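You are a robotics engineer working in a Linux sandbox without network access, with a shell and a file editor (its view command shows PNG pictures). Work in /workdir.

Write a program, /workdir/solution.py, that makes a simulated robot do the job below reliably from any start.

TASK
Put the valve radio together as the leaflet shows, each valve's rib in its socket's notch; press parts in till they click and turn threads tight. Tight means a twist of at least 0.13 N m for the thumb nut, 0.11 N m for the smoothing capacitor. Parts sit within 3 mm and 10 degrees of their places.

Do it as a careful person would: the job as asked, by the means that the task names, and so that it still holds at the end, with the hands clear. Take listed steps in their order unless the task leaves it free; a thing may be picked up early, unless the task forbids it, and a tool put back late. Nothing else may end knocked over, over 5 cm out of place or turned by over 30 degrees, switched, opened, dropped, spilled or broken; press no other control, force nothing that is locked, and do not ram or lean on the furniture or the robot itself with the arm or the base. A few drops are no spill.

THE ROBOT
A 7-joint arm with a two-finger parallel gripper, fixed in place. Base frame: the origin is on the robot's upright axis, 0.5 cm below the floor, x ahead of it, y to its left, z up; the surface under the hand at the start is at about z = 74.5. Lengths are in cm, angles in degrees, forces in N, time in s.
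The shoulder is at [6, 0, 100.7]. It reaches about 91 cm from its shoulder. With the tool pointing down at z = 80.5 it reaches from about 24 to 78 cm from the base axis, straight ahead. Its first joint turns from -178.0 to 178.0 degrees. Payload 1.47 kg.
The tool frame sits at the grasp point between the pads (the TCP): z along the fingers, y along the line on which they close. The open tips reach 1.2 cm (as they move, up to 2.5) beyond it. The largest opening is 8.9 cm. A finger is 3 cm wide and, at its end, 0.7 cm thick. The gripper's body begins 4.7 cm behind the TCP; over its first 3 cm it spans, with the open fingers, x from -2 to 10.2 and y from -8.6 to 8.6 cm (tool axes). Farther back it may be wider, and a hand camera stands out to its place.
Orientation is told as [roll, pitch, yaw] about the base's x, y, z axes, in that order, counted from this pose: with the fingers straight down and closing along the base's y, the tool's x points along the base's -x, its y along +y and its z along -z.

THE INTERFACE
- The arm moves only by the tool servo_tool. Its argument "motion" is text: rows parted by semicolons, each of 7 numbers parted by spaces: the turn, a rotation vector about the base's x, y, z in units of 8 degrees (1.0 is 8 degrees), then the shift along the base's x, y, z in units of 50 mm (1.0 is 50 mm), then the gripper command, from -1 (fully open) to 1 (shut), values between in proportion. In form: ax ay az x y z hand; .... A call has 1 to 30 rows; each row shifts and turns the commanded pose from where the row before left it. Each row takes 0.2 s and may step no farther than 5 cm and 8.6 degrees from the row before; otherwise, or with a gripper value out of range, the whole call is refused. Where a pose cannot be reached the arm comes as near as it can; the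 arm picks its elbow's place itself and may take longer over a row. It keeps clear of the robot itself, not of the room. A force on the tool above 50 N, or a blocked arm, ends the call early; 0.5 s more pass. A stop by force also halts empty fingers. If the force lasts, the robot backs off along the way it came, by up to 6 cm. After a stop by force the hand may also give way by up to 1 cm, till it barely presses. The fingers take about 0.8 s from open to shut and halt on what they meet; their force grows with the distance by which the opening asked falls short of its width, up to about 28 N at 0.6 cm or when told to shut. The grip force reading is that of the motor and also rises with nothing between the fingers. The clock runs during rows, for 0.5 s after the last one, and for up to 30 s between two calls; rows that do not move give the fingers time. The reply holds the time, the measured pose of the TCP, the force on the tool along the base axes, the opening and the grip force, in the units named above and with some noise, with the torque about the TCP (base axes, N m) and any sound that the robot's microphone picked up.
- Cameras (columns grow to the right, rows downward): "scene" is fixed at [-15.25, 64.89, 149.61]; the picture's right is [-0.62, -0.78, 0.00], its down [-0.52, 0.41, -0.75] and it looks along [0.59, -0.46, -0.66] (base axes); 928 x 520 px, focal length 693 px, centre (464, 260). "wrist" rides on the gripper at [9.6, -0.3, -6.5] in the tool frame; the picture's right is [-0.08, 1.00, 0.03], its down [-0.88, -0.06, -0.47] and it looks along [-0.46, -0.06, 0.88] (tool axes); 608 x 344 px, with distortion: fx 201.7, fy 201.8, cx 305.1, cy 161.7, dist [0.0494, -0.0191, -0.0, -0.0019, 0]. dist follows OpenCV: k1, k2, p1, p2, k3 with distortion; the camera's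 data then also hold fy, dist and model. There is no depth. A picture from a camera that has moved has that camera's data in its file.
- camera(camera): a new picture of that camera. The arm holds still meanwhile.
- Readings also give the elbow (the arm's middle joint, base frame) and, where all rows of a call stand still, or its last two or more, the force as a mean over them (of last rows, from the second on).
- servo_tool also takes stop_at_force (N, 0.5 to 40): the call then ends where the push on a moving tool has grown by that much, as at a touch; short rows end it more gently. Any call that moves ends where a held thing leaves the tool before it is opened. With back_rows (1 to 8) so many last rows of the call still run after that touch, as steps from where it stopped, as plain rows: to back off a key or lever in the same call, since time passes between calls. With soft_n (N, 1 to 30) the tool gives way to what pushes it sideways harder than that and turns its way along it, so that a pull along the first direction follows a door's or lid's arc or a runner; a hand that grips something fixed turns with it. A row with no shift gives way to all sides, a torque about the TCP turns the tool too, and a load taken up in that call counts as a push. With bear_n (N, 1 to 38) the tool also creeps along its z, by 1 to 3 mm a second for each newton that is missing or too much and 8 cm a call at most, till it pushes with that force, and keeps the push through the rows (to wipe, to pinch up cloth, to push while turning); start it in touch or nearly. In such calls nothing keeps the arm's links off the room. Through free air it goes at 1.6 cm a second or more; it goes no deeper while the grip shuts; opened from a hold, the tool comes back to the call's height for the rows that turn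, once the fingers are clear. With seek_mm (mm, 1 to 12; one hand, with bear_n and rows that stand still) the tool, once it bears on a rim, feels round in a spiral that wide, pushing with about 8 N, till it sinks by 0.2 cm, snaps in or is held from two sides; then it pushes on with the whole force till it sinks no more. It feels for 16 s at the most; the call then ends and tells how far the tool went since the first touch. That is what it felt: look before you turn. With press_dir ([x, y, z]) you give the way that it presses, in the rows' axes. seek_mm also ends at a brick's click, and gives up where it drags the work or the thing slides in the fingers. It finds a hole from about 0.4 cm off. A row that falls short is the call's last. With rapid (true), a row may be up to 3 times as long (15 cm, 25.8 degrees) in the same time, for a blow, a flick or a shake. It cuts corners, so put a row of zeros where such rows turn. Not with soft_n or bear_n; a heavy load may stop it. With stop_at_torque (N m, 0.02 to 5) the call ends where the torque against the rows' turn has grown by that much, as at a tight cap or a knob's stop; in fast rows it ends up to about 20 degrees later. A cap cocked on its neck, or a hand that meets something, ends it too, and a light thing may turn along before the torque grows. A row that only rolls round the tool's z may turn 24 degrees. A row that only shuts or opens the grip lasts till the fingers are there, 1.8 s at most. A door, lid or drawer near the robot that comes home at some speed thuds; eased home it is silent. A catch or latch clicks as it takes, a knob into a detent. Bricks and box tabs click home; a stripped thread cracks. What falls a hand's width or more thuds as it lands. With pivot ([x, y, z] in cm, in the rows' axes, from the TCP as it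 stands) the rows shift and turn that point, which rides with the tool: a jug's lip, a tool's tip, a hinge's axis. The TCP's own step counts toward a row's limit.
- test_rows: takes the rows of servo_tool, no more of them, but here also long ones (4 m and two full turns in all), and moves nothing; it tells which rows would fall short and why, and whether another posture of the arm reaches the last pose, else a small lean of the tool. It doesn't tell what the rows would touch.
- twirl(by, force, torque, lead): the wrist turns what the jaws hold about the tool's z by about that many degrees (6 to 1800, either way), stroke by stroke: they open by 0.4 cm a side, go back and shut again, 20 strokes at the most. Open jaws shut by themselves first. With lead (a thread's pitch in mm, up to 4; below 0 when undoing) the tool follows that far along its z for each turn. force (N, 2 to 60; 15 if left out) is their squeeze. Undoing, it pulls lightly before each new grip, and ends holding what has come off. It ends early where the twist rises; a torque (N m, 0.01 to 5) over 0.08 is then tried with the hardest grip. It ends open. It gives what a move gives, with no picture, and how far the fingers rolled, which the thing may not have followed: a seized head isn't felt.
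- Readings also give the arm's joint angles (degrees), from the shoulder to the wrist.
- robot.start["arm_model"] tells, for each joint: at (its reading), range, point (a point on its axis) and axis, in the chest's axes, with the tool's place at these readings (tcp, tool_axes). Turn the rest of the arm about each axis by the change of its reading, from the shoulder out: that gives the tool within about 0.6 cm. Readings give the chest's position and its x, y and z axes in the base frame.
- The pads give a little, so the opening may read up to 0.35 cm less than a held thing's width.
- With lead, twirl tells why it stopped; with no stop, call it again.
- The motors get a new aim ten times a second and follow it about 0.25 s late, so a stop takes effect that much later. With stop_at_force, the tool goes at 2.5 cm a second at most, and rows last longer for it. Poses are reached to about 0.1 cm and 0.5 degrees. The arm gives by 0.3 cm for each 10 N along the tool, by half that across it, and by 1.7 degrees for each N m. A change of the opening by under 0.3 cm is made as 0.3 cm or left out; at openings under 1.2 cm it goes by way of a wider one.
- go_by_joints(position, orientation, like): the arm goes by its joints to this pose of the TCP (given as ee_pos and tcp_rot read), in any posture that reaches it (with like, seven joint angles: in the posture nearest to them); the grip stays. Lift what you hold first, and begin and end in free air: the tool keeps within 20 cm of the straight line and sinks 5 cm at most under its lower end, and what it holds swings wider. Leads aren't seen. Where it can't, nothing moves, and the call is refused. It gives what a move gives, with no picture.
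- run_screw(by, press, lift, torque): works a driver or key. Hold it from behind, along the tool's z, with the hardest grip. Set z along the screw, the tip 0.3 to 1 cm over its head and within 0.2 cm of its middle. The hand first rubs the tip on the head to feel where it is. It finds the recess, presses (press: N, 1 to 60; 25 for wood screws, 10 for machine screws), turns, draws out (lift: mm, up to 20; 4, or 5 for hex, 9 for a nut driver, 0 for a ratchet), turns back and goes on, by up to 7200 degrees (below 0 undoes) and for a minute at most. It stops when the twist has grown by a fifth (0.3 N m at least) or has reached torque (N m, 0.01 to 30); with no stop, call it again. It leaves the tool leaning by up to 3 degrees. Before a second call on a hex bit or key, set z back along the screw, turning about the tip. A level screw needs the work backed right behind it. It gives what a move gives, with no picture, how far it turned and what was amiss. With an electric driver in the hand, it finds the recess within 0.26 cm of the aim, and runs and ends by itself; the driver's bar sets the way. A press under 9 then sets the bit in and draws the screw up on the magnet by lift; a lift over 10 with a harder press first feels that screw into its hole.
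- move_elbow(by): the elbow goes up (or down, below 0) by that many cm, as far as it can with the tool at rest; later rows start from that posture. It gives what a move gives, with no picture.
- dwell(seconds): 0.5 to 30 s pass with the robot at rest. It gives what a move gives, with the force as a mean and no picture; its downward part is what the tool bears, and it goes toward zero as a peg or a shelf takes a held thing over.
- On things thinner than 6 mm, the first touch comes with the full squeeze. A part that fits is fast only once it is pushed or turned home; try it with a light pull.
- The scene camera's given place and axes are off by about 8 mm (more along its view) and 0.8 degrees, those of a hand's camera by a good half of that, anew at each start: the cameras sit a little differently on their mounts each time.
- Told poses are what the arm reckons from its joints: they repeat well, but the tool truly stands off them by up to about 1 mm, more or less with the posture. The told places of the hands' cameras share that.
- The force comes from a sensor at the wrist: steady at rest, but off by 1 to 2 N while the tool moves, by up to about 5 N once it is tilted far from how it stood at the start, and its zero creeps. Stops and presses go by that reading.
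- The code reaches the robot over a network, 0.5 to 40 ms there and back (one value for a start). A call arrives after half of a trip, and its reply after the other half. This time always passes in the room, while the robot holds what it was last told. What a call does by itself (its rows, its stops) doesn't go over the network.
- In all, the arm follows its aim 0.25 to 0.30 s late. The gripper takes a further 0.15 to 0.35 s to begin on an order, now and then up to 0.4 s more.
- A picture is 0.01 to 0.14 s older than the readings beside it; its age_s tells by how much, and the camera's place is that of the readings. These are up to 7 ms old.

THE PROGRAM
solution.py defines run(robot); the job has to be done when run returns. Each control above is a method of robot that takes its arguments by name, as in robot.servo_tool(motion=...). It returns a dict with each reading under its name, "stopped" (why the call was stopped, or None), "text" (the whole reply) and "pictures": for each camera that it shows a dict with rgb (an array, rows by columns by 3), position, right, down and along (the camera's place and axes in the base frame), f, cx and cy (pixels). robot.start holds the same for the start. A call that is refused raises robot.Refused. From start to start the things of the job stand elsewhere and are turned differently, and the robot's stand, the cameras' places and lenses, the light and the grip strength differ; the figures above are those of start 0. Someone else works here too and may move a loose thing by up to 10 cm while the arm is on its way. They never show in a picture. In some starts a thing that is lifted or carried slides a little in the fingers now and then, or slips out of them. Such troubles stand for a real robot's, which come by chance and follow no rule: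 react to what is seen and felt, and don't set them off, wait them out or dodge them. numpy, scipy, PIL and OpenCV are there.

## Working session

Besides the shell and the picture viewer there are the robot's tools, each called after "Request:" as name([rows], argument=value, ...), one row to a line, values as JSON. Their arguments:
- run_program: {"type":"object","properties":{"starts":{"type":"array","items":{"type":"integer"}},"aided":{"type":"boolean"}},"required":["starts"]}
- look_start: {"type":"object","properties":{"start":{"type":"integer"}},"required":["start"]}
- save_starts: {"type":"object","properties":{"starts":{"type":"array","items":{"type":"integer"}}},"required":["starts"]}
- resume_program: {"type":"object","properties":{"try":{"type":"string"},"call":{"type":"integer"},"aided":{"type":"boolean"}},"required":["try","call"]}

Start 0 reads:
t: 0.0
ee_pos: [41.53, 30.21, 109.46]
tcp_rot: [-0.1, 0.0, 0.1]
force: [0.0, 0.0, 0.0]
torque: [0.0, 0.0, 0.0]
opening: 8.88
grasp_force: 0.1
joint angles: [39.7, -2.1, 0.7, 98.4, 0.0, 83.8, -139.7]
elbow: [9.2, 2.7, 130.19]
chest position: [-0.0, 0.0, 100.7]
chest axes: [[1.0, 0.0005, 0.0], [-0.0005, 1.0, 0.0], [0.0, 0.0, 1.0]]
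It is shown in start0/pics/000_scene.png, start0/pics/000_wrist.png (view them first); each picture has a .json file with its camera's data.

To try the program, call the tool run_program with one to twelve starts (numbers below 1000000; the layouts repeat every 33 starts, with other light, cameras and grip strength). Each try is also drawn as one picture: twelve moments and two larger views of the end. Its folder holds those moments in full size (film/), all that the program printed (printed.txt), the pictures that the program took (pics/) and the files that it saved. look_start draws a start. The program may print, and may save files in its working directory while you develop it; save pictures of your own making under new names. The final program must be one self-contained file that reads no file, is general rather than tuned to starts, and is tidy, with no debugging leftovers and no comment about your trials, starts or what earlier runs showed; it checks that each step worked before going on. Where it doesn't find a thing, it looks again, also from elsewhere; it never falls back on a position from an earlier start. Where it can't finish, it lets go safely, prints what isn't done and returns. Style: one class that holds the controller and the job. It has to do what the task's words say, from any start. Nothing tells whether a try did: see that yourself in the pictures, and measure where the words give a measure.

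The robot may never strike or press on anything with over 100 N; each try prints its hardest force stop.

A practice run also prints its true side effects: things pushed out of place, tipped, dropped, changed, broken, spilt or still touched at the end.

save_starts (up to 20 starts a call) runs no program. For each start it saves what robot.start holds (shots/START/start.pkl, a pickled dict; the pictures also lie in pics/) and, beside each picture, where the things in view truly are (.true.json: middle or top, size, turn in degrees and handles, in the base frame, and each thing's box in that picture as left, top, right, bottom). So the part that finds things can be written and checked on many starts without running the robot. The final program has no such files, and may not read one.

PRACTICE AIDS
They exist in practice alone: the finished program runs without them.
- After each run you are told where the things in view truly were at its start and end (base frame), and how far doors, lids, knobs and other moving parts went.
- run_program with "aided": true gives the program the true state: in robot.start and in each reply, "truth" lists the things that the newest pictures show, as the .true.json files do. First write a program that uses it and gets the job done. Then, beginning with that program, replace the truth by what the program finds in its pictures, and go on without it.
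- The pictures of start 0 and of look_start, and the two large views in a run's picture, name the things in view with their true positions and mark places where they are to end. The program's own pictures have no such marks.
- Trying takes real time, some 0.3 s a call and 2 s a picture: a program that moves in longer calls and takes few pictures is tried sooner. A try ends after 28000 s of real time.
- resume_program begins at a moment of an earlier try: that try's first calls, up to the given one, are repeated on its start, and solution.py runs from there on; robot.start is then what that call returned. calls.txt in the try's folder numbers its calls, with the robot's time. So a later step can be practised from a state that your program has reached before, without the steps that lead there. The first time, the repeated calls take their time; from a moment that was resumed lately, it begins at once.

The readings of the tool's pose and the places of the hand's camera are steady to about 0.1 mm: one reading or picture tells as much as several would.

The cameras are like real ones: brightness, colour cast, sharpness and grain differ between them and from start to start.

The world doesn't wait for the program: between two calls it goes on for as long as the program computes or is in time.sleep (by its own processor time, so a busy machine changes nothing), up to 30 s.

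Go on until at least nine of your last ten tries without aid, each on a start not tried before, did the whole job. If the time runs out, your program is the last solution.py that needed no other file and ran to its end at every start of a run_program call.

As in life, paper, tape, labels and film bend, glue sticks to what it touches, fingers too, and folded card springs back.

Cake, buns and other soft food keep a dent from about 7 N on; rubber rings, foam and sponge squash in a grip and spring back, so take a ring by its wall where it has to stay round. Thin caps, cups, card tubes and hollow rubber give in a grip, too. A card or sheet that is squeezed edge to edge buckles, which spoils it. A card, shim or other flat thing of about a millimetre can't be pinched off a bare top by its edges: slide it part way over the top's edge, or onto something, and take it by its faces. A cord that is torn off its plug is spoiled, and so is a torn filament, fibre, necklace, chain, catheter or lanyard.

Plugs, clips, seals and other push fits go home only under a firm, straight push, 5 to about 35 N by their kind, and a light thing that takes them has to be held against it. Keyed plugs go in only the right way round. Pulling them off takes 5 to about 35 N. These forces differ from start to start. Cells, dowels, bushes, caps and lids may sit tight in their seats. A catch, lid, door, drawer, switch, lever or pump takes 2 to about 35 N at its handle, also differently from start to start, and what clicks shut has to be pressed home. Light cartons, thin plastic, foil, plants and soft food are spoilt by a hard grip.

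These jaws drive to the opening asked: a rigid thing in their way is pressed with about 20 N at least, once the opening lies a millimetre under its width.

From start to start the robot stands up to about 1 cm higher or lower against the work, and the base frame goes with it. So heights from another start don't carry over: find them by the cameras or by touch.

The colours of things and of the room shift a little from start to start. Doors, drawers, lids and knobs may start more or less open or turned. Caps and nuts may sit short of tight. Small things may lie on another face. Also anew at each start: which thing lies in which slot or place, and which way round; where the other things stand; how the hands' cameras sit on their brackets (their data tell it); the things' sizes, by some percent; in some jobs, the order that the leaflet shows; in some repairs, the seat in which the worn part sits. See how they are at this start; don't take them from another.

```bash
cd /workdir; ls -laR . | head -50; cat start0/pics/*.json; nproc; free -g; python3 -V
```

```text
.:
total 16
drwxr-xr-x  4 agent agent 4096 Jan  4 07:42 .
drwxr-xr-x 22 root  root  4096 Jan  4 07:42 ..
drwxr-xr-x  2 agent agent 4096 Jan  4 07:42 pics
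drwxr-xr-x  3 agent agent 4096 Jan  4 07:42 start0

./pics:
total 8
drwxr-xr-x 2 agent agent 4096 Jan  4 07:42 .
drwxr-xr-x 4 agent agent 4096 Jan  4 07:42 ..

./start0:
total 12
drwxr-xr-x 3 agent agent 4096 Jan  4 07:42 .
drwxr-xr-x 4 agent agent 4096 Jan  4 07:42 ..
drwxr-xr-x 2 agent agent 4096 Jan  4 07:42 pics

./start0/pics:
total 1064
drwxr-xr-x 2 agent agent   4096 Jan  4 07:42 .
drwxr-xr-x 3 agent agent   4096 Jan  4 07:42 ..
-rw-r--r-- 1 agent agent    198 Jan  1  1970 000_scene.json
-rw-r--r-- 1 agent agent 776148 Jan  1  1970 000_scene.png
-rw-r--r-- 1 agent agent    275 Jan  1  1970 000_wrist.json
-rw-r--r-- 1 agent agent 291063 Jan  1  1970 000_wrist.png
{"position": [-15.25, 64.89, 149.61], "right": [-0.6218, -0.7832, 0.0], "down": [-0.5206, 0.4133, -0.7471], "along": [0.5851, -0.4646, -0.6647], "f": 692.9, "cx": 464.0, "cy": 260.0, "age_s": 0.019}{"position": [32.02, 29.88, 115.95], "right": [0.0802, 0.9963, -0.0293], "down": [0.8829, -0.0574, 0.4659], "along": [0.4625, -0.0633, -0.8844], "f": 201.7, "cx": 305.1, "cy": 161.7, "fy": 201.8, "dist": [0.0494, -0.0191, -0.0, -0.0019, 0], "model": "radial", "age_s": 0.046}2
               total        used        free      shared  buff/cache   available
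Mem:               3           0           3           0           0           3
Swap:              0           0           0
Python 3.13.15
```

View /workdir/start0/pics/000_scene.png

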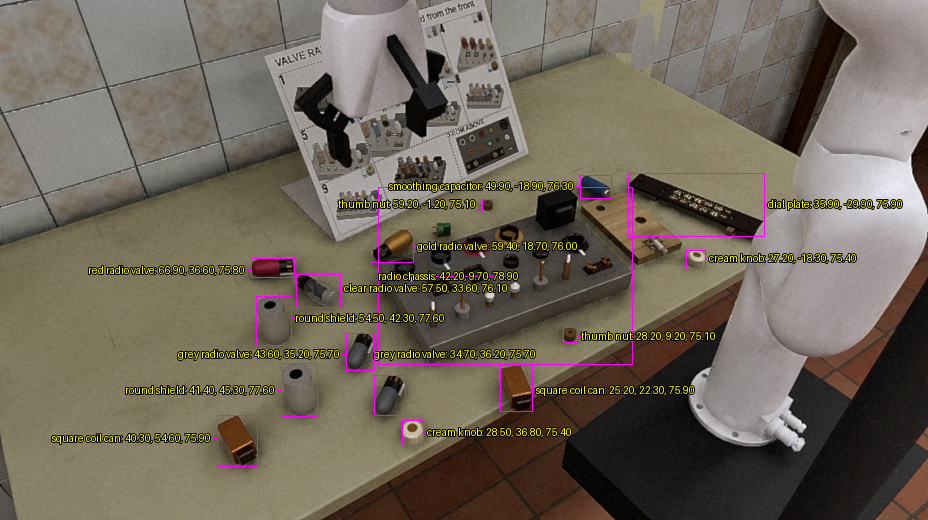

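View /workdir/start0/pics/000_wrist.png

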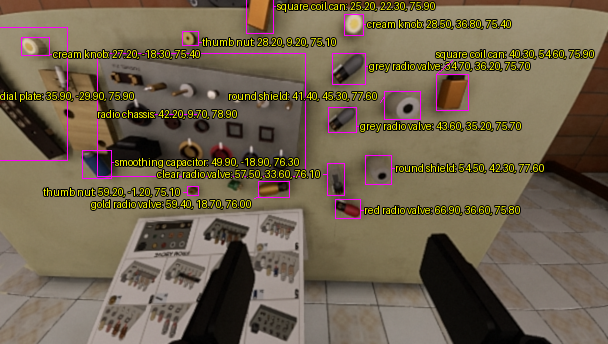

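Request:
save_starts(starts=[0,1,2,3,4,5,6,7,8,9,10,11])

```text
shots/0: start.pkl, pics/000_scene.true.json, pics/000_wrist.true.json
shots/1: start.pkl, pics/000_scene.true.json, pics/000_wrist.true.json
shots/2: start.pkl, pics/000_scene.true.json, pics/000_wrist.true.json
shots/3: start.pkl, pics/000_scene.true.json, pics/000_wrist.true.json
shots/4: start.pkl, pics/000_scene.true.json, pics/000_wrist.true.json
shots/5: start.pkl, pics/000_scene.true.json, pics/000_wrist.true.json
shots/6: start.pkl, pics/000_scene.true.json, pics/000_wrist.true.json
shots/7: start.pkl, pics/000_scene.true.json, pics/000_wrist.true.json
shots/8: start.pkl, pics/000_scene.true.json, pics/000_wrist.true.json
shots/9: start.pkl, pics/000_scene.true.json, pics/000_wrist.true.json
shots/10: start.pkl, pics/000_scene.true.json, pics/000_wrist.true.json
shots/11: start.pkl, pics/000_scene.true.json, pics/000_wrist.true.json
```

Request:
look_start(start=1)

```text
t: 0.0
ee_pos: [41.32, 30.27, 107.1]
tcp_rot: [0.0, 0.0, -0.1]
force: [0.0, 0.0, 0.0]
torque: [0.0, 0.0, 0.0]
opening: 8.89
grasp_force: 0.0
joint angles: [40.3, -2.8, 0.3, 103.0, 0.0, 79.8, -139.3]
elbow: [8.9, 2.51, 130.19]
chest position: [0.0, -0.0, 100.71]
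chest axes: [[1.0, -0.0001, 0.0], [0.0001, 1.0, 0.0], [0.0, 0.0, 1.0]]
pictures: runs/002_start1/pics/000_scene.png, runs/002_start1/pics/000_wrist.png
```

```bash
cd /workdir; ls -R shots/0; cat shots/0/pics/000_scene.true.json; echo; python3 -c "
import pickle
s=pickle.load(open('shots/0/start.pkl','rb'))
for k,v in s.items():
    if k!='pictures': print(k,repr(v))
    else:
        for c,p in v.items(): print(c,{a:(b if a!='rgb' else b.shape) for a,b in p.items()})
"; pip list 2>/dev/null
```

```text
shots/0:
pics
start.pkl

shots/0/pics:
000_scene.json
000_scene.png
000_scene.true.json
000_wrist.json
000_wrist.png
000_wrist.true.json
{"time_s": 0.0, "things": [{"name": "radio chassis", "centre": [42.2, 9.7, 78.9], "size": [34.1, 18.9, 8.9], "yaw": -102.0, "tilt": 0, "foot_top_z": [74.5, 83.4], "box": [378, 187, 632, 364]}, {"name": "round shield", "centre": [54.5, 42.3, 77.6], "size": [3.6, 3.6, 6.2], "yaw": -120.0, "tilt": 0, "foot_top_z": [74.5, 80.7], "box": [256, 296, 291, 345]}, {"name": "round shield", "centre": [41.4, 45.3, 77.6], "size": [3.6, 3.6, 6.2], "yaw": -58.0, "tilt": 0, "foot_top_z": [74.5, 80.7], "box": [281, 363, 317, 416]}, {"name": "dial plate", "centre": [35.9, -29.9, 75.9], "size": [24.6, 4.5, 0.5], "yaw": 14.0, "tilt": 0, "foot_top_z": [75.7, 76.2], "box": [628, 173, 764, 236]}, {"name": "grey radio valve", "centre": [34.7, 36.2, 75.7], "size": [2.5, 2.7, 5.5], "yaw": -137.0, "tilt": 89, "foot_top_z": [74.1, 77.3], "box": [374, 375, 405, 415]}, {"name": "grey radio valve", "centre": [43.6, 35.2, 75.7], "size": [2.5, 2.7, 5.5], "yaw": -140.0, "tilt": 89, "foot_top_z": [73.8, 77.5], "box": [346, 333, 374, 370]}, {"name": "red radio valve", "centre": [66.9, 36.6, 75.8], "size": [2.8, 2.9, 6.4], "yaw": 155.0, "tilt": 87, "foot_top_z": [73.7, 78.0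], "box": [251, 258, 294, 277]}, {"name": "gold radio valve", "centre": [59.4, 18.7, 76.0], "size": [3.1, 3.1, 7.2], "yaw": 9.0, "tilt": 90, "foot_top_z": [74.2, 77.9], "box": [371, 229, 413, 262]}, {"name": "clear radio valve", "centre": [57.5, 33.6, 76.1], "size": [3.4, 3.4, 8.1], "yaw": -48.0, "tilt": 83, "foot_top_z": [73.6, 78.6], "box": [296, 274, 340, 307]}, {"name": "square coil can", "centre": [25.2, 22.3, 75.9], "size": [2.8, 2.8, 5.7], "yaw": 166.0, "tilt": 90, "foot_top_z": [74.5, 77.3], "box": [500, 365, 532, 411]}, {"name": "cream knob", "centre": [27.2, -18.3, 75.4], "size": [2.6, 2.6, 1.8], "yaw": -160.0, "tilt": 0, "foot_top_z": [74.5, 76.3], "box": [686, 250, 705, 269]}, {"name": "thumb nut", "centre": [59.2, -1.2, 75.1], "size": [1.7, 1.7, 1.1], "yaw": 54.0, "tilt": 0, "foot_top_z": [74.5, 75.6], "box": [482, 199, 493, 211]}, {"name": "square coil can", "centre": [40.3, 54.6, 75.9], "size": [2.8, 2.8, 5.7], "yaw": 178.0, "tilt": 90, "foot_top_z": [74.5, 77.3], "box": [217, 415, 257, 466]}, {"name": "cream knob", "centre": [28.5, 36.8, 75.4], "size": [2.6, 2.6, 1.8], "yaw": 80.0, "tilt": 0, "foot_top_z": [74.5, 76.3], "box": [402, 420, 423, 445]}, {"name": "thumb nut", "centre": [28.2, 9.2, 75.1], "size": [1.7, 1.7, 1.1], "yaw": -62.0, "tilt": 0, "foot_top_z": [74.5, 75.6], "box": [563, 327, 577, 342]}, {"name": "smoothing capacitor", "centre": [49.9, -18.9, 76.3], "size": [2.6, 2.6, 6.3], "yaw": -11.0, "tilt": 100, "foot_top_z": [74.5, 78.2], "box": [580, 175, 611, 198]}]}
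stopped None
text 't: 0.0\nee_pos: [41.53, 30.21, 109.46]\ntcp_rot: [-0.1, 0.0, 0.1]\nforce: [0.0, 0.0, 0.0]\ntorque: [0.0, 0.0, 0.0]\nopening: 8.88\ngrasp_force: 0.1\njoint angles: [39.7, -2.1, 0.7, 98.4, 0.0, 83.8, -139.7]\nelbow: [9.2, 2.7, 130.19]\nchest position: [-0.0, 0.0, 100.7]\nchest axes: [[1.0, 0.0005, 0.0], [-0.0005, 1.0, 0.0], [0.0, 0.0, 1.0]]'
t 0.0
ee_pos [41.53, 30.21, 109.46]
tcp_rot [-0.1, 0.0, 0.1]
force [0.0, 0.0, 0.0]
torque [0.0, 0.0, 0.0]
opening 8.88
grasp_force 0.1
joint angles [39.7, -2.1, 0.7, 98.4, 0.0, 83.8, -139.7]
elbow [9.2, 2.7, 130.19]
chest position [-0.0, 0.0, 100.7]
chest axes [[1.0, 0.0005, 0.0], [-0.0005, 1.0, 0.0], [0.0, 0.0, 1.0]]
scene {'position': array([-15.25,  64.89, 149.61]), 'right': array([-0.6218, -0.7832,  0.    ]), 'down': array([-0.5206,  0.4133, -0.7471]), 'along': array([ 0.5851, -0.4646, -0.6647]), 'f': 692.9, 'cx': 464.0, 'cy': 260.0, 'age_s': 0.019, 'rgb': (520, 928, 3)}
wrist {'position': array([ 32.02,  29.88, 115.95]), 'right': array([ 0.0802,  0.9963, -0.0293]), 'down': array([ 0.8829, -0.0574,  0.4659]), 'along': array([ 0.4625, -0.0633, -0.8844]), 'f': 201.7, 'cx': 305.1, 'cy': 161.7, 'fy': 201.8, 'dist': array([ 0.0494, -0.0191, -0.    , -0.0019,  0.    ]), 'model': 'radial', 'age_s': 0.046, 'rgb': (344, 608, 3)}
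arm_model {'at': [39.73, -2.13, 0.65, 98.38, -0.02, 83.79, -139.66], 'range': [[-175.0, 175.0], [-116.0, 118.0], [-175.0, 175.0], [-3.0, 181.0], [-175.0, 175.0], [-95.0, 178.0], [-175.0, 175.0]], 'point': [[6.0, 0.0, 0.0], [6.0, 0.0, 0.0], [5.16, -0.69, 29.28], [9.16, 2.7, 29.47], [35.74, 25.31, 33.45], [35.74, 25.31, 33.45], [41.53, 30.22, 23.74]], 'axis': [[0.0, 0.0, 1.0], [-0.6391, 0.7691, 0.0], [-0.0285, -0.0237, 0.9993], [-0.6478, 0.7618, -0.0004], [0.7573, 0.6439, -0.109], [-0.6479, 0.7618, -0.0007], [-0.0001, -0.0011, -1.0]], 'slides': [False, False, False, False, False, False, False], 'tcp': [41.53, 30.21, 8.76], 'tool_axes': [[-1.0, -0.0008, 0.0001], [-0.0008, 1.0, -0.0011], [-0.0001, -0.0011, -1.0]]}
```

View /workdir/runs/002_start1/pics/000_scene.png

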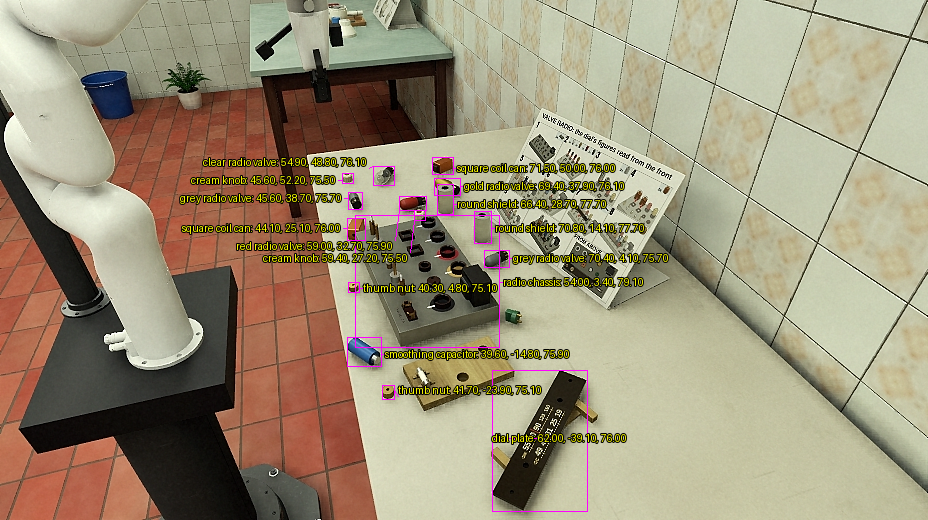

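Request:
save_starts(starts=[12,13,14,15,16,17,18,19,20,21,22,23,24,25,26,27,28,29,30,31])

```text
shots/12: start.pkl, pics/000_scene.true.json, pics/000_wrist.true.json
shots/13: start.pkl, pics/000_scene.true.json, pics/000_wrist.true.json
shots/14: start.pkl, pics/000_scene.true.json, pics/000_wrist.true.json
shots/15: start.pkl, pics/000_scene.true.json, pics/000_wrist.true.json
shots/16: start.pkl, pics/000_scene.true.json, pics/000_wrist.true.json
shots/17: start.pkl, pics/000_scene.true.json, pics/000_wrist.true.json
shots/18: start.pkl, pics/000_scene.true.json, pics/000_wrist.true.json
shots/19: start.pkl, pics/000_scene.true.json, pics/000_wrist.true.json
shots/20: start.pkl, pics/000_scene.true.json, pics/000_wrist.true.json
shots/21: start.pkl, pics/000_scene.true.json, pics/000_wrist.true.json
shots/22: start.pkl, pics/000_scene.true.json, pics/000_wrist.true.json
shots/23: start.pkl, pics/000_scene.true.json, pics/000_wrist.true.json
shots/24: start.pkl, pics/000_scene.true.json, pics/000_wrist.true.json
shots/25: start.pkl, pics/000_scene.true.json, pics/000_wrist.true.json
shots/26: start.pkl, pics/000_scene.true.json, pics/000_wrist.true.json
shots/27: start.pkl, pics/000_scene.true.json, pics/000_wrist.true.json
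shots/28: start.pkl, pics/000_scene.true.json, pics/000_wrist.true.json
shots/29: start.pkl, pics/000_scene.true.json, pics/000_wrist.true.json
shots/30: start.pkl, pics/000_scene.true.json, pics/000_wrist.true.json
shots/31: start.pkl, pics/000_scene.true.json, pics/000_wrist.true.json
```

Request:
save_starts(starts=[32,33,34,66,67])

```text
shots/32: start.pkl, pics/000_scene.true.json, pics/000_wrist.true.json
shots/33: start.pkl, pics/000_scene.true.json, pics/000_wrist.true.json
shots/34: start.pkl, pics/000_scene.true.json, pics/000_wrist.true.json
shots/66: start.pkl, pics/000_scene.true.json, pics/000_wrist.true.json
shots/67: start.pkl, pics/000_scene.true.json, pics/000_wrist.true.json
```

```bash
cd /workdir; python3 -c "
import numpy, scipy, cv2, PIL; print(numpy.__version__, scipy.__version__, cv2.__version__, PIL.__version__)
import importlib
for m in ['torch','sklearn','matplotlib','numba','mujoco','skimage','jax','tensorflow']:
    try: importlib.import_module(m); print(m,'ok')
    except Exception as e: print(m,'no')
"; which gcc g++ cc clang; lscpu | head -40
python3 -c "
import json,glob,pickle
for s in list(range(35))+[66,67]:
    th={}
    for c in ['scene','wrist']:
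        for t in json.load(open(f'shots/{s}/pics/000_{c}.true.json'))['things']:
            th[(t['name'],tuple(t['centre']))]=t
    if s in (0,1,2,33):
        print('start',s)
        for k,t in sorted(th.items()): print('  ',{a:b for a,b in t.items() if a!='box'})
"
```

```text
2.3.5 1.16.1 4.12.0 12.3.0
torch no
sklearn no
matplotlib no
numba no
mujoco ok
skimage no
jax no
tensorflow no
start 0
   {'name': 'clear radio valve', 'centre': [57.5, 33.6, 76.1], 'size': [3.4, 3.4, 8.1], 'yaw': -48.0, 'tilt': 83, 'foot_top_z': [73.6, 78.6]}
   {'name': 'cream knob', 'centre': [27.2, -18.3, 75.4], 'size': [2.6, 2.6, 1.8], 'yaw': -160.0, 'tilt': 0, 'foot_top_z': [74.5, 76.3]}
   {'name': 'cream knob', 'centre': [28.5, 36.8, 75.4], 'size': [2.6, 2.6, 1.8], 'yaw': 80.0, 'tilt': 0, 'foot_top_z': [74.5, 76.3]}
   {'name': 'dial plate', 'centre': [35.9, -29.9, 75.9], 'size': [24.6, 4.5, 0.5], 'yaw': 14.0, 'tilt': 0, 'foot_top_z': [75.7, 76.2]}
   {'name': 'gold radio valve', 'centre': [59.4, 18.7, 76.0], 'size': [3.1, 3.1, 7.2], 'yaw': 9.0, 'tilt': 90, 'foot_top_z': [74.2, 77.9]}
   {'name': 'grey radio valve', 'centre': [34.7, 36.2, 75.7], 'size': [2.5, 2.7, 5.5], 'yaw': -137.0, 'tilt': 89, 'foot_top_z': [74.1, 77.3]}
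   {'name': 'grey radio valve', 'centre': [43.6, 35.2, 75.7], 'size': [2.5, 2.7, 5.5], 'yaw': -140.0, 'tilt': 89, 'foot_top_z': [73.8, 77.5]}
   {'name': 'radio chassis', 'centre': [42.2, 9.7, 78.9], 'size': [34.1, 18.9, 8.9], 'yaw': -102.0, 'tilt': 0, 'foot_top_z': [74.5, 83.4]}
   {'name': 'red radio valve', 'centre': [66.9, 36.6, 75.8], 'size': [2.8, 2.9, 6.4], 'yaw': 155.0, 'tilt': 87, 'foot_top_z': [73.7, 78.0]}
   {'name': 'round shield', 'centre': [41.4, 45.3, 77.6], 'size': [3.6, 3.6, 6.2], 'yaw': -58.0, 'tilt': 0, 'foot_top_z': [74.5, 80.7]}
   {'name': 'round shield', 'centre': [54.5, 42.3, 77.6], 'size': [3.6, 3.6, 6.2], 'yaw': -120.0, 'tilt': 0, 'foot_top_z': [74.5, 80.7]}
   {'name': 'smoothing capacitor', 'centre': [49.9, -18.9, 76.3], 'size': [2.6, 2.6, 6.3], 'yaw': -11.0, 'tilt': 100, 'foot_top_z': [74.5, 78.2]}
   {'name': 'square coil can', 'centre': [25.2, 22.3, 75.9], 'size': [2.8, 2.8, 5.7], 'yaw': 166.0, 'tilt': 90, 'foot_top_z': [74.5, 77.3]}
   {'name': 'square coil can', 'centre': [40.3, 54.6, 75.9], 'size': [2.8, 2.8, 5.7], 'yaw': 178.0, 'tilt': 90, 'foot_top_z': [74.5, 77.3]}
   {'name': 'thumb nut', 'centre': [28.2, 9.2, 75.1], 'size': [1.7, 1.7, 1.1], 'yaw': -62.0, 'tilt': 0, 'foot_top_z': [74.5, 75.6]}
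   {'name': 'thumb nut', 'centre': [59.2, -1.2, 75.1], 'size': [1.7, 1.7, 1.1], 'yaw': 54.0, 'tilt': 0, 'foot_top_z': [74.5, 75.6]}
start 1
   {'name': 'clear radio valve', 'centre': [54.9, 48.8, 76.1], 'size': [3.4, 3.4, 8.2], 'yaw': -30.0, 'tilt': 85, 'foot_top_z': [73.3, 78.9]}
   {'name': 'cream knob', 'centre': [45.6, 52.2, 75.5], 'size': [2.7, 2.7, 1.8], 'yaw': -107.0, 'tilt': 0, 'foot_top_z': [74.6, 76.4]}
   {'name': 'cream knob', 'centre': [59.4, 27.2, 75.5], 'size': [2.7, 2.7, 1.8], 'yaw': -33.0, 'tilt': 0, 'foot_top_z': [74.6, 76.4]}
   {'name': 'dial plate', 'centre': [62.0, -39.1, 76.0], 'size': [24.9, 4.6, 0.5], 'yaw': 43.0, 'tilt': 0, 'foot_top_z': [75.8, 76.3]}
   {'name': 'gold radio valve', 'centre': [69.4, 37.9, 76.1], 'size': [3.2, 3.2, 7.3], 'yaw': -149.0, 'tilt': 90, 'foot_top_z': [74.3, 78.0]}
   {'name': 'grey radio valve', 'centre': [45.6, 38.7, 75.7], 'size': [2.5, 2.7, 5.5], 'yaw': -175.0, 'tilt': 89, 'foot_top_z': [73.9, 77.6]}
   {'name': 'grey radio valve', 'centre': [70.4, 4.1, 75.7], 'size': [2.5, 2.7, 5.5], 'yaw': -68.0, 'tilt': 89, 'foot_top_z': [73.8, 77.7]}
   {'name': 'radio chassis', 'centre': [54.0, 3.4, 79.1], 'size': [34.4, 19.1, 9.0], 'yaw': -86.0, 'tilt': 0, 'foot_top_z': [74.6, 83.6]}
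   {'name': 'red radio valve', 'centre': [59.0, 32.7, 75.9], 'size': [2.9, 2.9, 6.5], 'yaw': -77.0, 'tilt': 87, 'foot_top_z': [73.7, 78.1]}
   {'name': 'round shield', 'centre': [66.4, 28.7, 77.7], 'size': [3.6, 3.6, 6.3], 'yaw': -93.0, 'tilt': 0, 'foot_top_z': [74.6, 80.9]}
   {'name': 'round shield', 'centre': [70.8, 14.1, 77.7], 'size': [3.6, 3.6, 6.3], 'yaw': 140.0, 'tilt': 0, 'foot_top_z': [74.6, 80.9]}
   {'name': 'smoothing capacitor', 'centre': [39.6, -14.8, 75.9], 'size': [2.7, 2.7, 6.4], 'yaw': -57.0, 'tilt': 90, 'foot_top_z': [74.6, 77.2]}
   {'name': 'square coil can', 'centre': [44.1, 25.1, 76.0], 'size': [2.9, 2.9, 5.8], 'yaw': 69.0, 'tilt': 90, 'foot_top_z': [74.6, 77.4]}
   {'name': 'square coil can', 'centre': [71.5, 50.0, 76.0], 'size': [2.9, 2.9, 5.8], 'yaw': -152.0, 'tilt': 90, 'foot_top_z': [74.6, 77.4]}
   {'name': 'thumb nut', 'centre': [40.3, 4.8, 75.1], 'size': [1.8, 1.8, 1.1], 'yaw': 20.0, 'tilt': 0, 'foot_top_z': [74.6, 75.7]}
   {'name': 'thumb nut', 'centre': [41.7, -23.9, 75.1], 'size': [1.8, 1.8, 1.1], 'yaw': -62.0, 'tilt': 0, 'foot_top_z': [74.6, 75.7]}
start 2
   {'name': 'clear radio valve', 'centre': [63.8, 41.3, 75.1], 'size': [3.3, 3.3, 8.0], 'yaw': -66.0, 'tilt': 83, 'foot_top_z': [72.7, 77.5]}
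   {'name': 'cream knob', 'centre': [28.7, 4.1, 74.4], 'size': [2.6, 2.6, 1.8], 'yaw': 39.0, 'tilt': 0, 'foot_top_z': [73.5, 75.3]}
   {'name': 'cream knob', 'centre': [59.7, 31.8, 74.4], 'size': [2.6, 2.6, 1.8], 'yaw': 141.0, 'tilt': 0, 'foot_top_z': [73.5, 75.3]}
   {'name': 'dial plate', 'centre': [40.4, -32.4, 75.0], 'size': [24.0, 4.4, 0.5], 'yaw': -4.0, 'tilt': 0, 'foot_top_z': [74.8, 75.2]}
   {'name': 'gold radio valve', 'centre': [31.3, 16.4, 75.0], 'size': [3.1, 3.1, 7.0], 'yaw': 65.0, 'tilt': 90, 'foot_top_z': [73.2, 76.8]}
   {'name': 'grey radio valve', 'centre': [34.5, 23.2, 74.7], 'size': [2.5, 2.6, 5.4], 'yaw': 21.0, 'tilt': 89, 'foot_top_z': [72.8, 76.5]}
   {'name': 'grey radio valve', 'centre': [42.9, 45.5, 74.7], 'size': [2.5, 2.6, 5.4], 'yaw': 104.0, 'tilt': 89, 'foot_top_z': [73.2, 76.2]}
   {'name': 'radio chassis', 'centre': [46.7, 3.9, 77.9], 'size': [33.3, 18.5, 8.7], 'yaw': -110.0, 'tilt': 0, 'foot_top_z': [73.5, 82.2]}
   {'name': 'red radio valve', 'centre': [54.5, 27.6, 74.8], 'size': [2.8, 2.8, 6.3], 'yaw': 90.0, 'tilt': 87, 'foot_top_z': [72.7, 76.9]}
   {'name': 'round shield', 'centre': [38.3, 32.5, 76.6], 'size': [3.5, 3.5, 6.1], 'yaw': 105.0, 'tilt': 0, 'foot_top_z': [73.5, 79.6]}
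   {'name': 'round shield', 'centre': [65.3, 19.7, 76.6], 'size': [3.5, 3.5, 6.1], 'yaw': 86.0, 'tilt': 0, 'foot_top_z': [73.5, 79.6]}
   {'name': 'smoothing capacitor', 'centre': [58.8, -17.8, 74.8], 'size': [2.6, 2.6, 6.2], 'yaw': 77.0, 'tilt': 90, 'foot_top_z': [73.5, 76.1]}
   {'name': 'square coil can', 'centre': [44.0, 53.4, 74.9], 'size': [2.8, 2.8, 5.6], 'yaw': 80.0, 'tilt': 90, 'foot_top_z': [73.5, 76.3]}
   {'name': 'square coil can', 'centre': [45.1, 31.4, 74.9], 'size': [2.8, 2.8, 5.6], 'yaw': 68.0, 'tilt': 90, 'foot_top_z': [73.5, 76.3]}
   {'name': 'thumb nut', 'centre': [26.6, -34.5, 74.1], 'size': [1.7, 1.7, 1.1], 'yaw': -71.0, 'tilt': 0, 'foot_top_z': [73.5, 74.6]}
   {'name': 'thumb nut', 'centre': [30.2, -1.0, 74.1], 'size': [1.7, 1.7, 1.1], 'yaw': 30.0, 'tilt': 0, 'foot_top_z': [73.5, 74.6]}
start 33
   {'name': 'clear radio valve', 'centre': [57.5, 33.6, 76.1], 'size': [3.4, 3.4, 8.1], 'yaw': -48.0, 'tilt': 83, 'foot_top_z': [73.6, 78.6]}
   {'name': 'cream knob', 'centre': [27.2, -18.3, 75.4], 'size': [2.6, 2.6, 1.8], 'yaw': -160.0, 'tilt': 0, 'foot_top_z': [74.5, 76.3]}
   {'name': 'cream knob', 'centre': [28.5, 36.8, 75.4], 'size': [2.6, 2.6, 1.8], 'yaw': 80.0, 'tilt': 0, 'foot_top_z': [74.5, 76.3]}
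   {'name': 'dial plate', 'centre': [35.9, -29.9, 75.9], 'size': [24.6, 4.5, 0.5], 'yaw': 14.0, 'tilt': 0, 'foot_top_z': [75.7, 76.2]}
   {'name': 'gold radio valve', 'centre': [59.4, 18.7, 76.0], 'size': [3.1, 3.1, 7.2], 'yaw': 9.0, 'tilt': 90, 'foot_top_z': [74.2, 77.9]}
   {'name': 'grey radio valve', 'centre': [34.7, 36.2, 75.7], 'size': [2.5, 2.7, 5.5], 'yaw': -137.0, 'tilt': 89, 'foot_top_z': [74.1, 77.3]}
   {'name': 'grey radio valve', 'centre': [43.6, 35.2, 75.7], 'size': [2.5, 2.7, 5.5], 'yaw': -140.0, 'tilt': 89, 'foot_top_z': [73.8, 77.5]}
   {'name': 'radio chassis', 'centre': [42.2, 9.7, 78.9], 'size': [34.1, 18.9, 8.9], 'yaw': -102.0, 'tilt': 0, 'foot_top_z': [74.5, 83.4]}
   {'name': 'red radio valve', 'centre': [66.9, 36.6, 75.8], 'size': [2.8, 2.9, 6.4], 'yaw': 155.0, 'tilt': 87, 'foot_top_z': [73.7, 78.0]}
   {'name': 'round shield', 'centre': [41.4, 45.3, 77.6], 'size': [3.6, 3.6, 6.2], 'yaw': -58.0, 'tilt': 0, 'foot_top_z': [74.5, 80.7]}
   {'name': 'round shield', 'centre': [54.5, 42.3, 77.6], 'size': [3.6, 3.6, 6.2], 'yaw': -120.0, 'tilt': 0, 'foot_top_z': [74.5, 80.7]}
   {'name': 'smoothing capacitor', 'centre': [49.9, -18.9, 76.3], 'size': [2.6, 2.6, 6.3], 'yaw': -11.0, 'tilt': 100, 'foot_top_z': [74.5, 78.2]}
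   {'name': 'square coil can', 'centre': [25.2, 22.3, 75.9], 'size': [2.8, 2.8, 5.7], 'yaw': 166.0, 'tilt': 90, 'foot_top_z': [74.5, 77.3]}
   {'name': 'square coil can', 'centre': [40.3, 54.6, 75.9], 'size': [2.8, 2.8, 5.7], 'yaw': 178.0, 'tilt': 90, 'foot_top_z': [74.5, 77.3]}
   {'name': 'thumb nut', 'centre': [28.2, 9.2, 75.1], 'size': [1.7, 1.7, 1.1], 'yaw': -62.0, 'tilt': 0, 'foot_top_z': [74.5, 75.6]}
   {'name': 'thumb nut', 'centre': [59.2, -1.2, 75.1], 'size': [1.7, 1.7, 1.1], 'yaw': 54.0, 'tilt': 0, 'foot_top_z': [74.5, 75.6]}which: no gcc in (/usr/local/sbin:/usr/local/bin:/usr/sbin:/usr/bin:/sbin:/bin)
which: no g++ in (/usr/local/sbin:/usr/local/bin:/usr/sbin:/usr/bin:/sbin:/bin)
which: no cc in (/usr/local/sbin:/usr/local/bin:/usr/sbin:/usr/bin:/sbin:/bin)
which: no clang in (/usr/local/sbin:/usr/local/bin:/usr/sbin:/usr/bin:/sbin:/bin)
bash: lscpu: command not found
```

```bash
cd /workdir; mkdir -p v; python3 -c "
import json,glob,pickle,numpy as np
from PIL import Image
for s in list(range(35))+[66,67]:
    st=pickle.load(open(f'shots/{s}/start.pkl','rb'))
    th={}
    for c in ['scene','wrist']:
        for t in json.load(open(f'shots/{s}/pics/000_{c}.true.json'))['things']:
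            th[(t['name'],tuple(t['centre']))]=t
    ch=[t for t in th.values() if t['name']=='radio chassis'][0]
    p=st['pictures']['scene'];w=st['pictures']['wrist']
    print(s,len(th),ch['centre'],ch['size'],ch['yaw'],ch['foot_top_z'][0],'cam',p['position'].round(0),p['f'],st['ee_pos'],w['f'],w['cx'],w['cy'])
ims=[Image.fromarray(pickle.load(open(f'shots/{s}/start.pkl','rb'))['pictures']['scene']['rgb']) for s in range(2,8)]
M=Image.new('RGB',(928*2,520*3))
for i,im in enumerate(ims): M.paste(im,(928*(i%2),520*(i//2)))
M.save('v/m.png')
"
```

```text
0 16 [42.2, 9.7, 78.9] [34.1, 18.9, 8.9] -102.0 74.5 cam [-15.  65. 150.] 692.9 [41.53, 30.21, 109.46] 201.7 305.1 161.7
1 16 [54.0, 3.4, 79.1] [34.4, 19.1, 9.0] -86.0 74.6 cam [ 36. -83. 143.] 546.7 [41.32, 30.27, 107.1] 192.4 295.3 173.6
2 16 [46.7, 3.9, 77.9] [33.3, 18.5, 8.7] -110.0 73.5 cam [ 29.  75. 159.] 516.2 [38.87, 10.24, 105.83] 209.3 308.7 179.2
3 16 [38.9, 15.9, 78.3] [33.9, 18.8, 8.9] -79.0 73.8 cam [-36.  72. 142.] 709.2 [35.2, 14.74, 99.31] 170.3 301.2 169.4
4 16 [45.8, 9.8, 79.5] [35.4, 19.7, 9.3] -95.0 74.8 cam [  0. -51. 154.] 602.7 [25.0, 41.27, 102.58] 186.3 305.5 168.2
5 16 [46.0, -1.6, 78.0] [35.2, 19.6, 9.2] -88.0 73.4 cam [-19. -57. 147.] 609.0 [28.5, 40.58, 105.66] 194.9 297.1 177.1
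6 16 [40.1, 14.7, 77.9] [34.6, 19.2, 9.0] -84.0 73.3 cam [ -4.  72. 158.] 615.2 [44.19, 24.85, 108.28] 198.5 311.7 171.6
7 16 [34.7, 35.0, 78.8] [34.3, 19.1, 9.0] -37.0 74.3 cam [ 66. -17. 171.] 454.7 [-9.17, 38.28, 105.74] 143.8 311.6 174.4
8 16 [29.8, 38.4, 79.8] [36.9, 20.5, 9.6] -59.0 74.9 cam [-40.  52. 158.] 646.7 [14.28, 39.11, 109.33] 167.4 320.9 173.1
9 16 [43.1, 5.9, 78.8] [36.6, 20.3, 9.6] -92.0 74.0 cam [  -2. -104.  160.] 714.3 [52.17, 4.91, 102.64] 199.6 295.4 178.0
10 16 [49.4, -29.0, 79.5] [34.6, 19.2, 9.0] -128.0 74.9 cam [-34. -73. 182.] 697.9 [46.05, -4.64, 110.35] 152.2 318.2 170.5
11 16 [37.7, 18.6, 79.4] [34.5, 19.2, 9.0] -88.0 74.9 cam [ 25. -36. 171.] 542.4 [41.81, 31.84, 110.15] 185.6 285.8 179.4
12 16 [37.8, -1.7, 79.1] [35.8, 19.9, 9.4] -93.0 74.5 cam [ 40.  80. 141.] 592.1 [43.67, -15.22, 101.14] 172.1 298.2 179.5
13 16 [42.2, 11.3, 79.2] [35.7, 19.8, 9.3] -94.0 74.5 cam [ 20.  85. 204.] 714.3 [46.56, -14.09, 102.19] 167.2 316.8 169.2
14 16 [46.5, 21.2, 79.0] [33.8, 18.8, 8.8] -67.0 74.6 cam [ 34. -39. 169.] 506.5 [17.41, 38.0, 100.56] 196.9 313.3 180.9
15 16 [44.4, 21.3, 78.7] [34.9, 19.4, 9.1] -76.0 74.1 cam [ 40. -55. 150.] 548.1 [10.11, 38.04, 103.65] 162.5 301.9 169.9
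16 16 [42.9, 3.3, 78.0] [35.2, 19.6, 9.2] -102.0 73.4 cam [-12. -82. 175.] 714.3 [23.7, 35.17, 103.78] 139.7 309.7 170.5
17 16 [33.1, 33.1, 77.7] [35.1, 19.5, 9.2] -55.0 73.1 cam [-30.  49. 160.] 602.7 [45.98, 5.39, 104.45] 202.9 316.2 173.0
18 16 [47.8, -11.1, 79.3] [34.8, 19.3, 9.1] -85.0 74.7 cam [ -9. -78. 184.] 702.6 [33.58, 29.72, 102.15] 136.2 302.9 175.9
19 16 [40.7, 14.8, 78.4] [37.1, 20.6, 9.7] -87.0 73.6 cam [-40.  83. 178.] 714.3 [45.05, -3.92, 105.33] 142.0 297.3 171.6
20 16 [36.8, -19.2, 78.7] [36.5, 20.3, 9.5] -92.0 73.9 cam [-15. -89. 146.] 557.2 [47.5, 24.38, 109.52] 153.0 309.1 169.2
21 16 [41.9, -3.9, 79.6] [36.7, 20.4, 9.6] -98.0 74.8 cam [ 39.  76. 151.] 563.1 [33.98, 11.42, 111.41] 192.9 293.1 167.2
22 16 [35.9, 4.7, 77.8] [36.4, 20.2, 9.5] -86.0 73.0 cam [ -6. -54. 157.] 550.8 [19.69, 45.34, 108.49] 166.2 300.2 179.1
23 16 [41.0, 30.6, 78.0] [33.9, 18.8, 8.9] -59.0 73.6 cam [-57.  92. 164.] 714.3 [41.15, 21.17, 104.15] 212.7 312.0 176.4
24 16 [33.4, 32.8, 79.0] [35.0, 19.4, 9.1] -37.0 74.4 cam [ 50. -46. 141.] 555.7 [13.91, 33.97, 107.05] 193.8 306.8 169.4
25 16 [44.2, -20.3, 79.6] [36.9, 20.5, 9.6] -136.0 74.8 cam [107.  72. 164.] 714.3 [40.6, -8.65, 102.79] 165.8 309.4 174.1
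26 16 [41.9, 22.9, 79.0] [34.0, 18.9, 8.9] -56.0 74.6 cam [-38.  38. 156.] 714.3 [47.63, 1.82, 106.04] 200.5 285.8 173.4
27 16 [42.7, 22.4, 79.0] [33.9, 18.8, 8.8] -48.0 74.6 cam [ 57. -39. 165.] 470.5 [20.56, 41.62, 105.54] 221.9 305.1 168.5
28 16 [38.4, 21.2, 78.9] [33.4, 18.6, 8.7] -84.0 74.6 cam [-33.  66. 141.] 709.2 [44.23, -13.55, 106.48] 150.5 314.5 178.0
29 16 [41.4, 5.8, 78.1] [35.6, 19.8, 9.3] -98.0 73.4 cam [  2. -68. 144.] 577.1 [46.23, 26.75, 100.65] 218.9 304.0 174.3
30 16 [41.9, 8.0, 79.0] [36.2, 20.1, 9.4] -102.0 74.3 cam [ -8. -45. 158.] 528.2 [21.78, 43.1, 100.1] 184.6 306.8 169.2
31 16 [38.9, 14.6, 79.2] [34.5, 19.2, 9.0] -81.0 74.7 cam [ 27.  85. 162.] 540.2 [44.49, -12.69, 103.25] 143.6 307.7 176.2
32 16 [45.0, 12.2, 78.9] [33.7, 18.7, 8.8] -93.0 74.5 cam [ -5.  71. 151.] 599.0 [39.07, 3.07, 109.57] 206.1 317.0 169.3
33 16 [42.2, 9.7, 78.9] [34.1, 18.9, 8.9] -102.0 74.5 cam [-10.  78. 138.] 661.4 [48.64, 9.31, 101.95] 145.5 289.6 170.8
34 16 [54.0, 3.4, 79.1] [34.4, 19.1, 9.0] -86.0 74.6 cam [  32. -113.  161.] 714.3 [45.41, 28.06, 100.02] 223.0 300.8 164.3
66 16 [42.2, 9.7, 78.9] [34.1, 18.9, 8.9] -102.0 74.5 cam [ 14. -69. 140.] 540.9 [36.57, 14.03, 109.8] 177.5 298.9 170.1
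67 16 [54.0, 3.4, 79.1] [34.4, 19.1, 9.0] -86.0 74.6 cam [ 30. -82. 143.] 551.8 [43.89, -5.96, 109.89] 164.5 315.6 166.9
```

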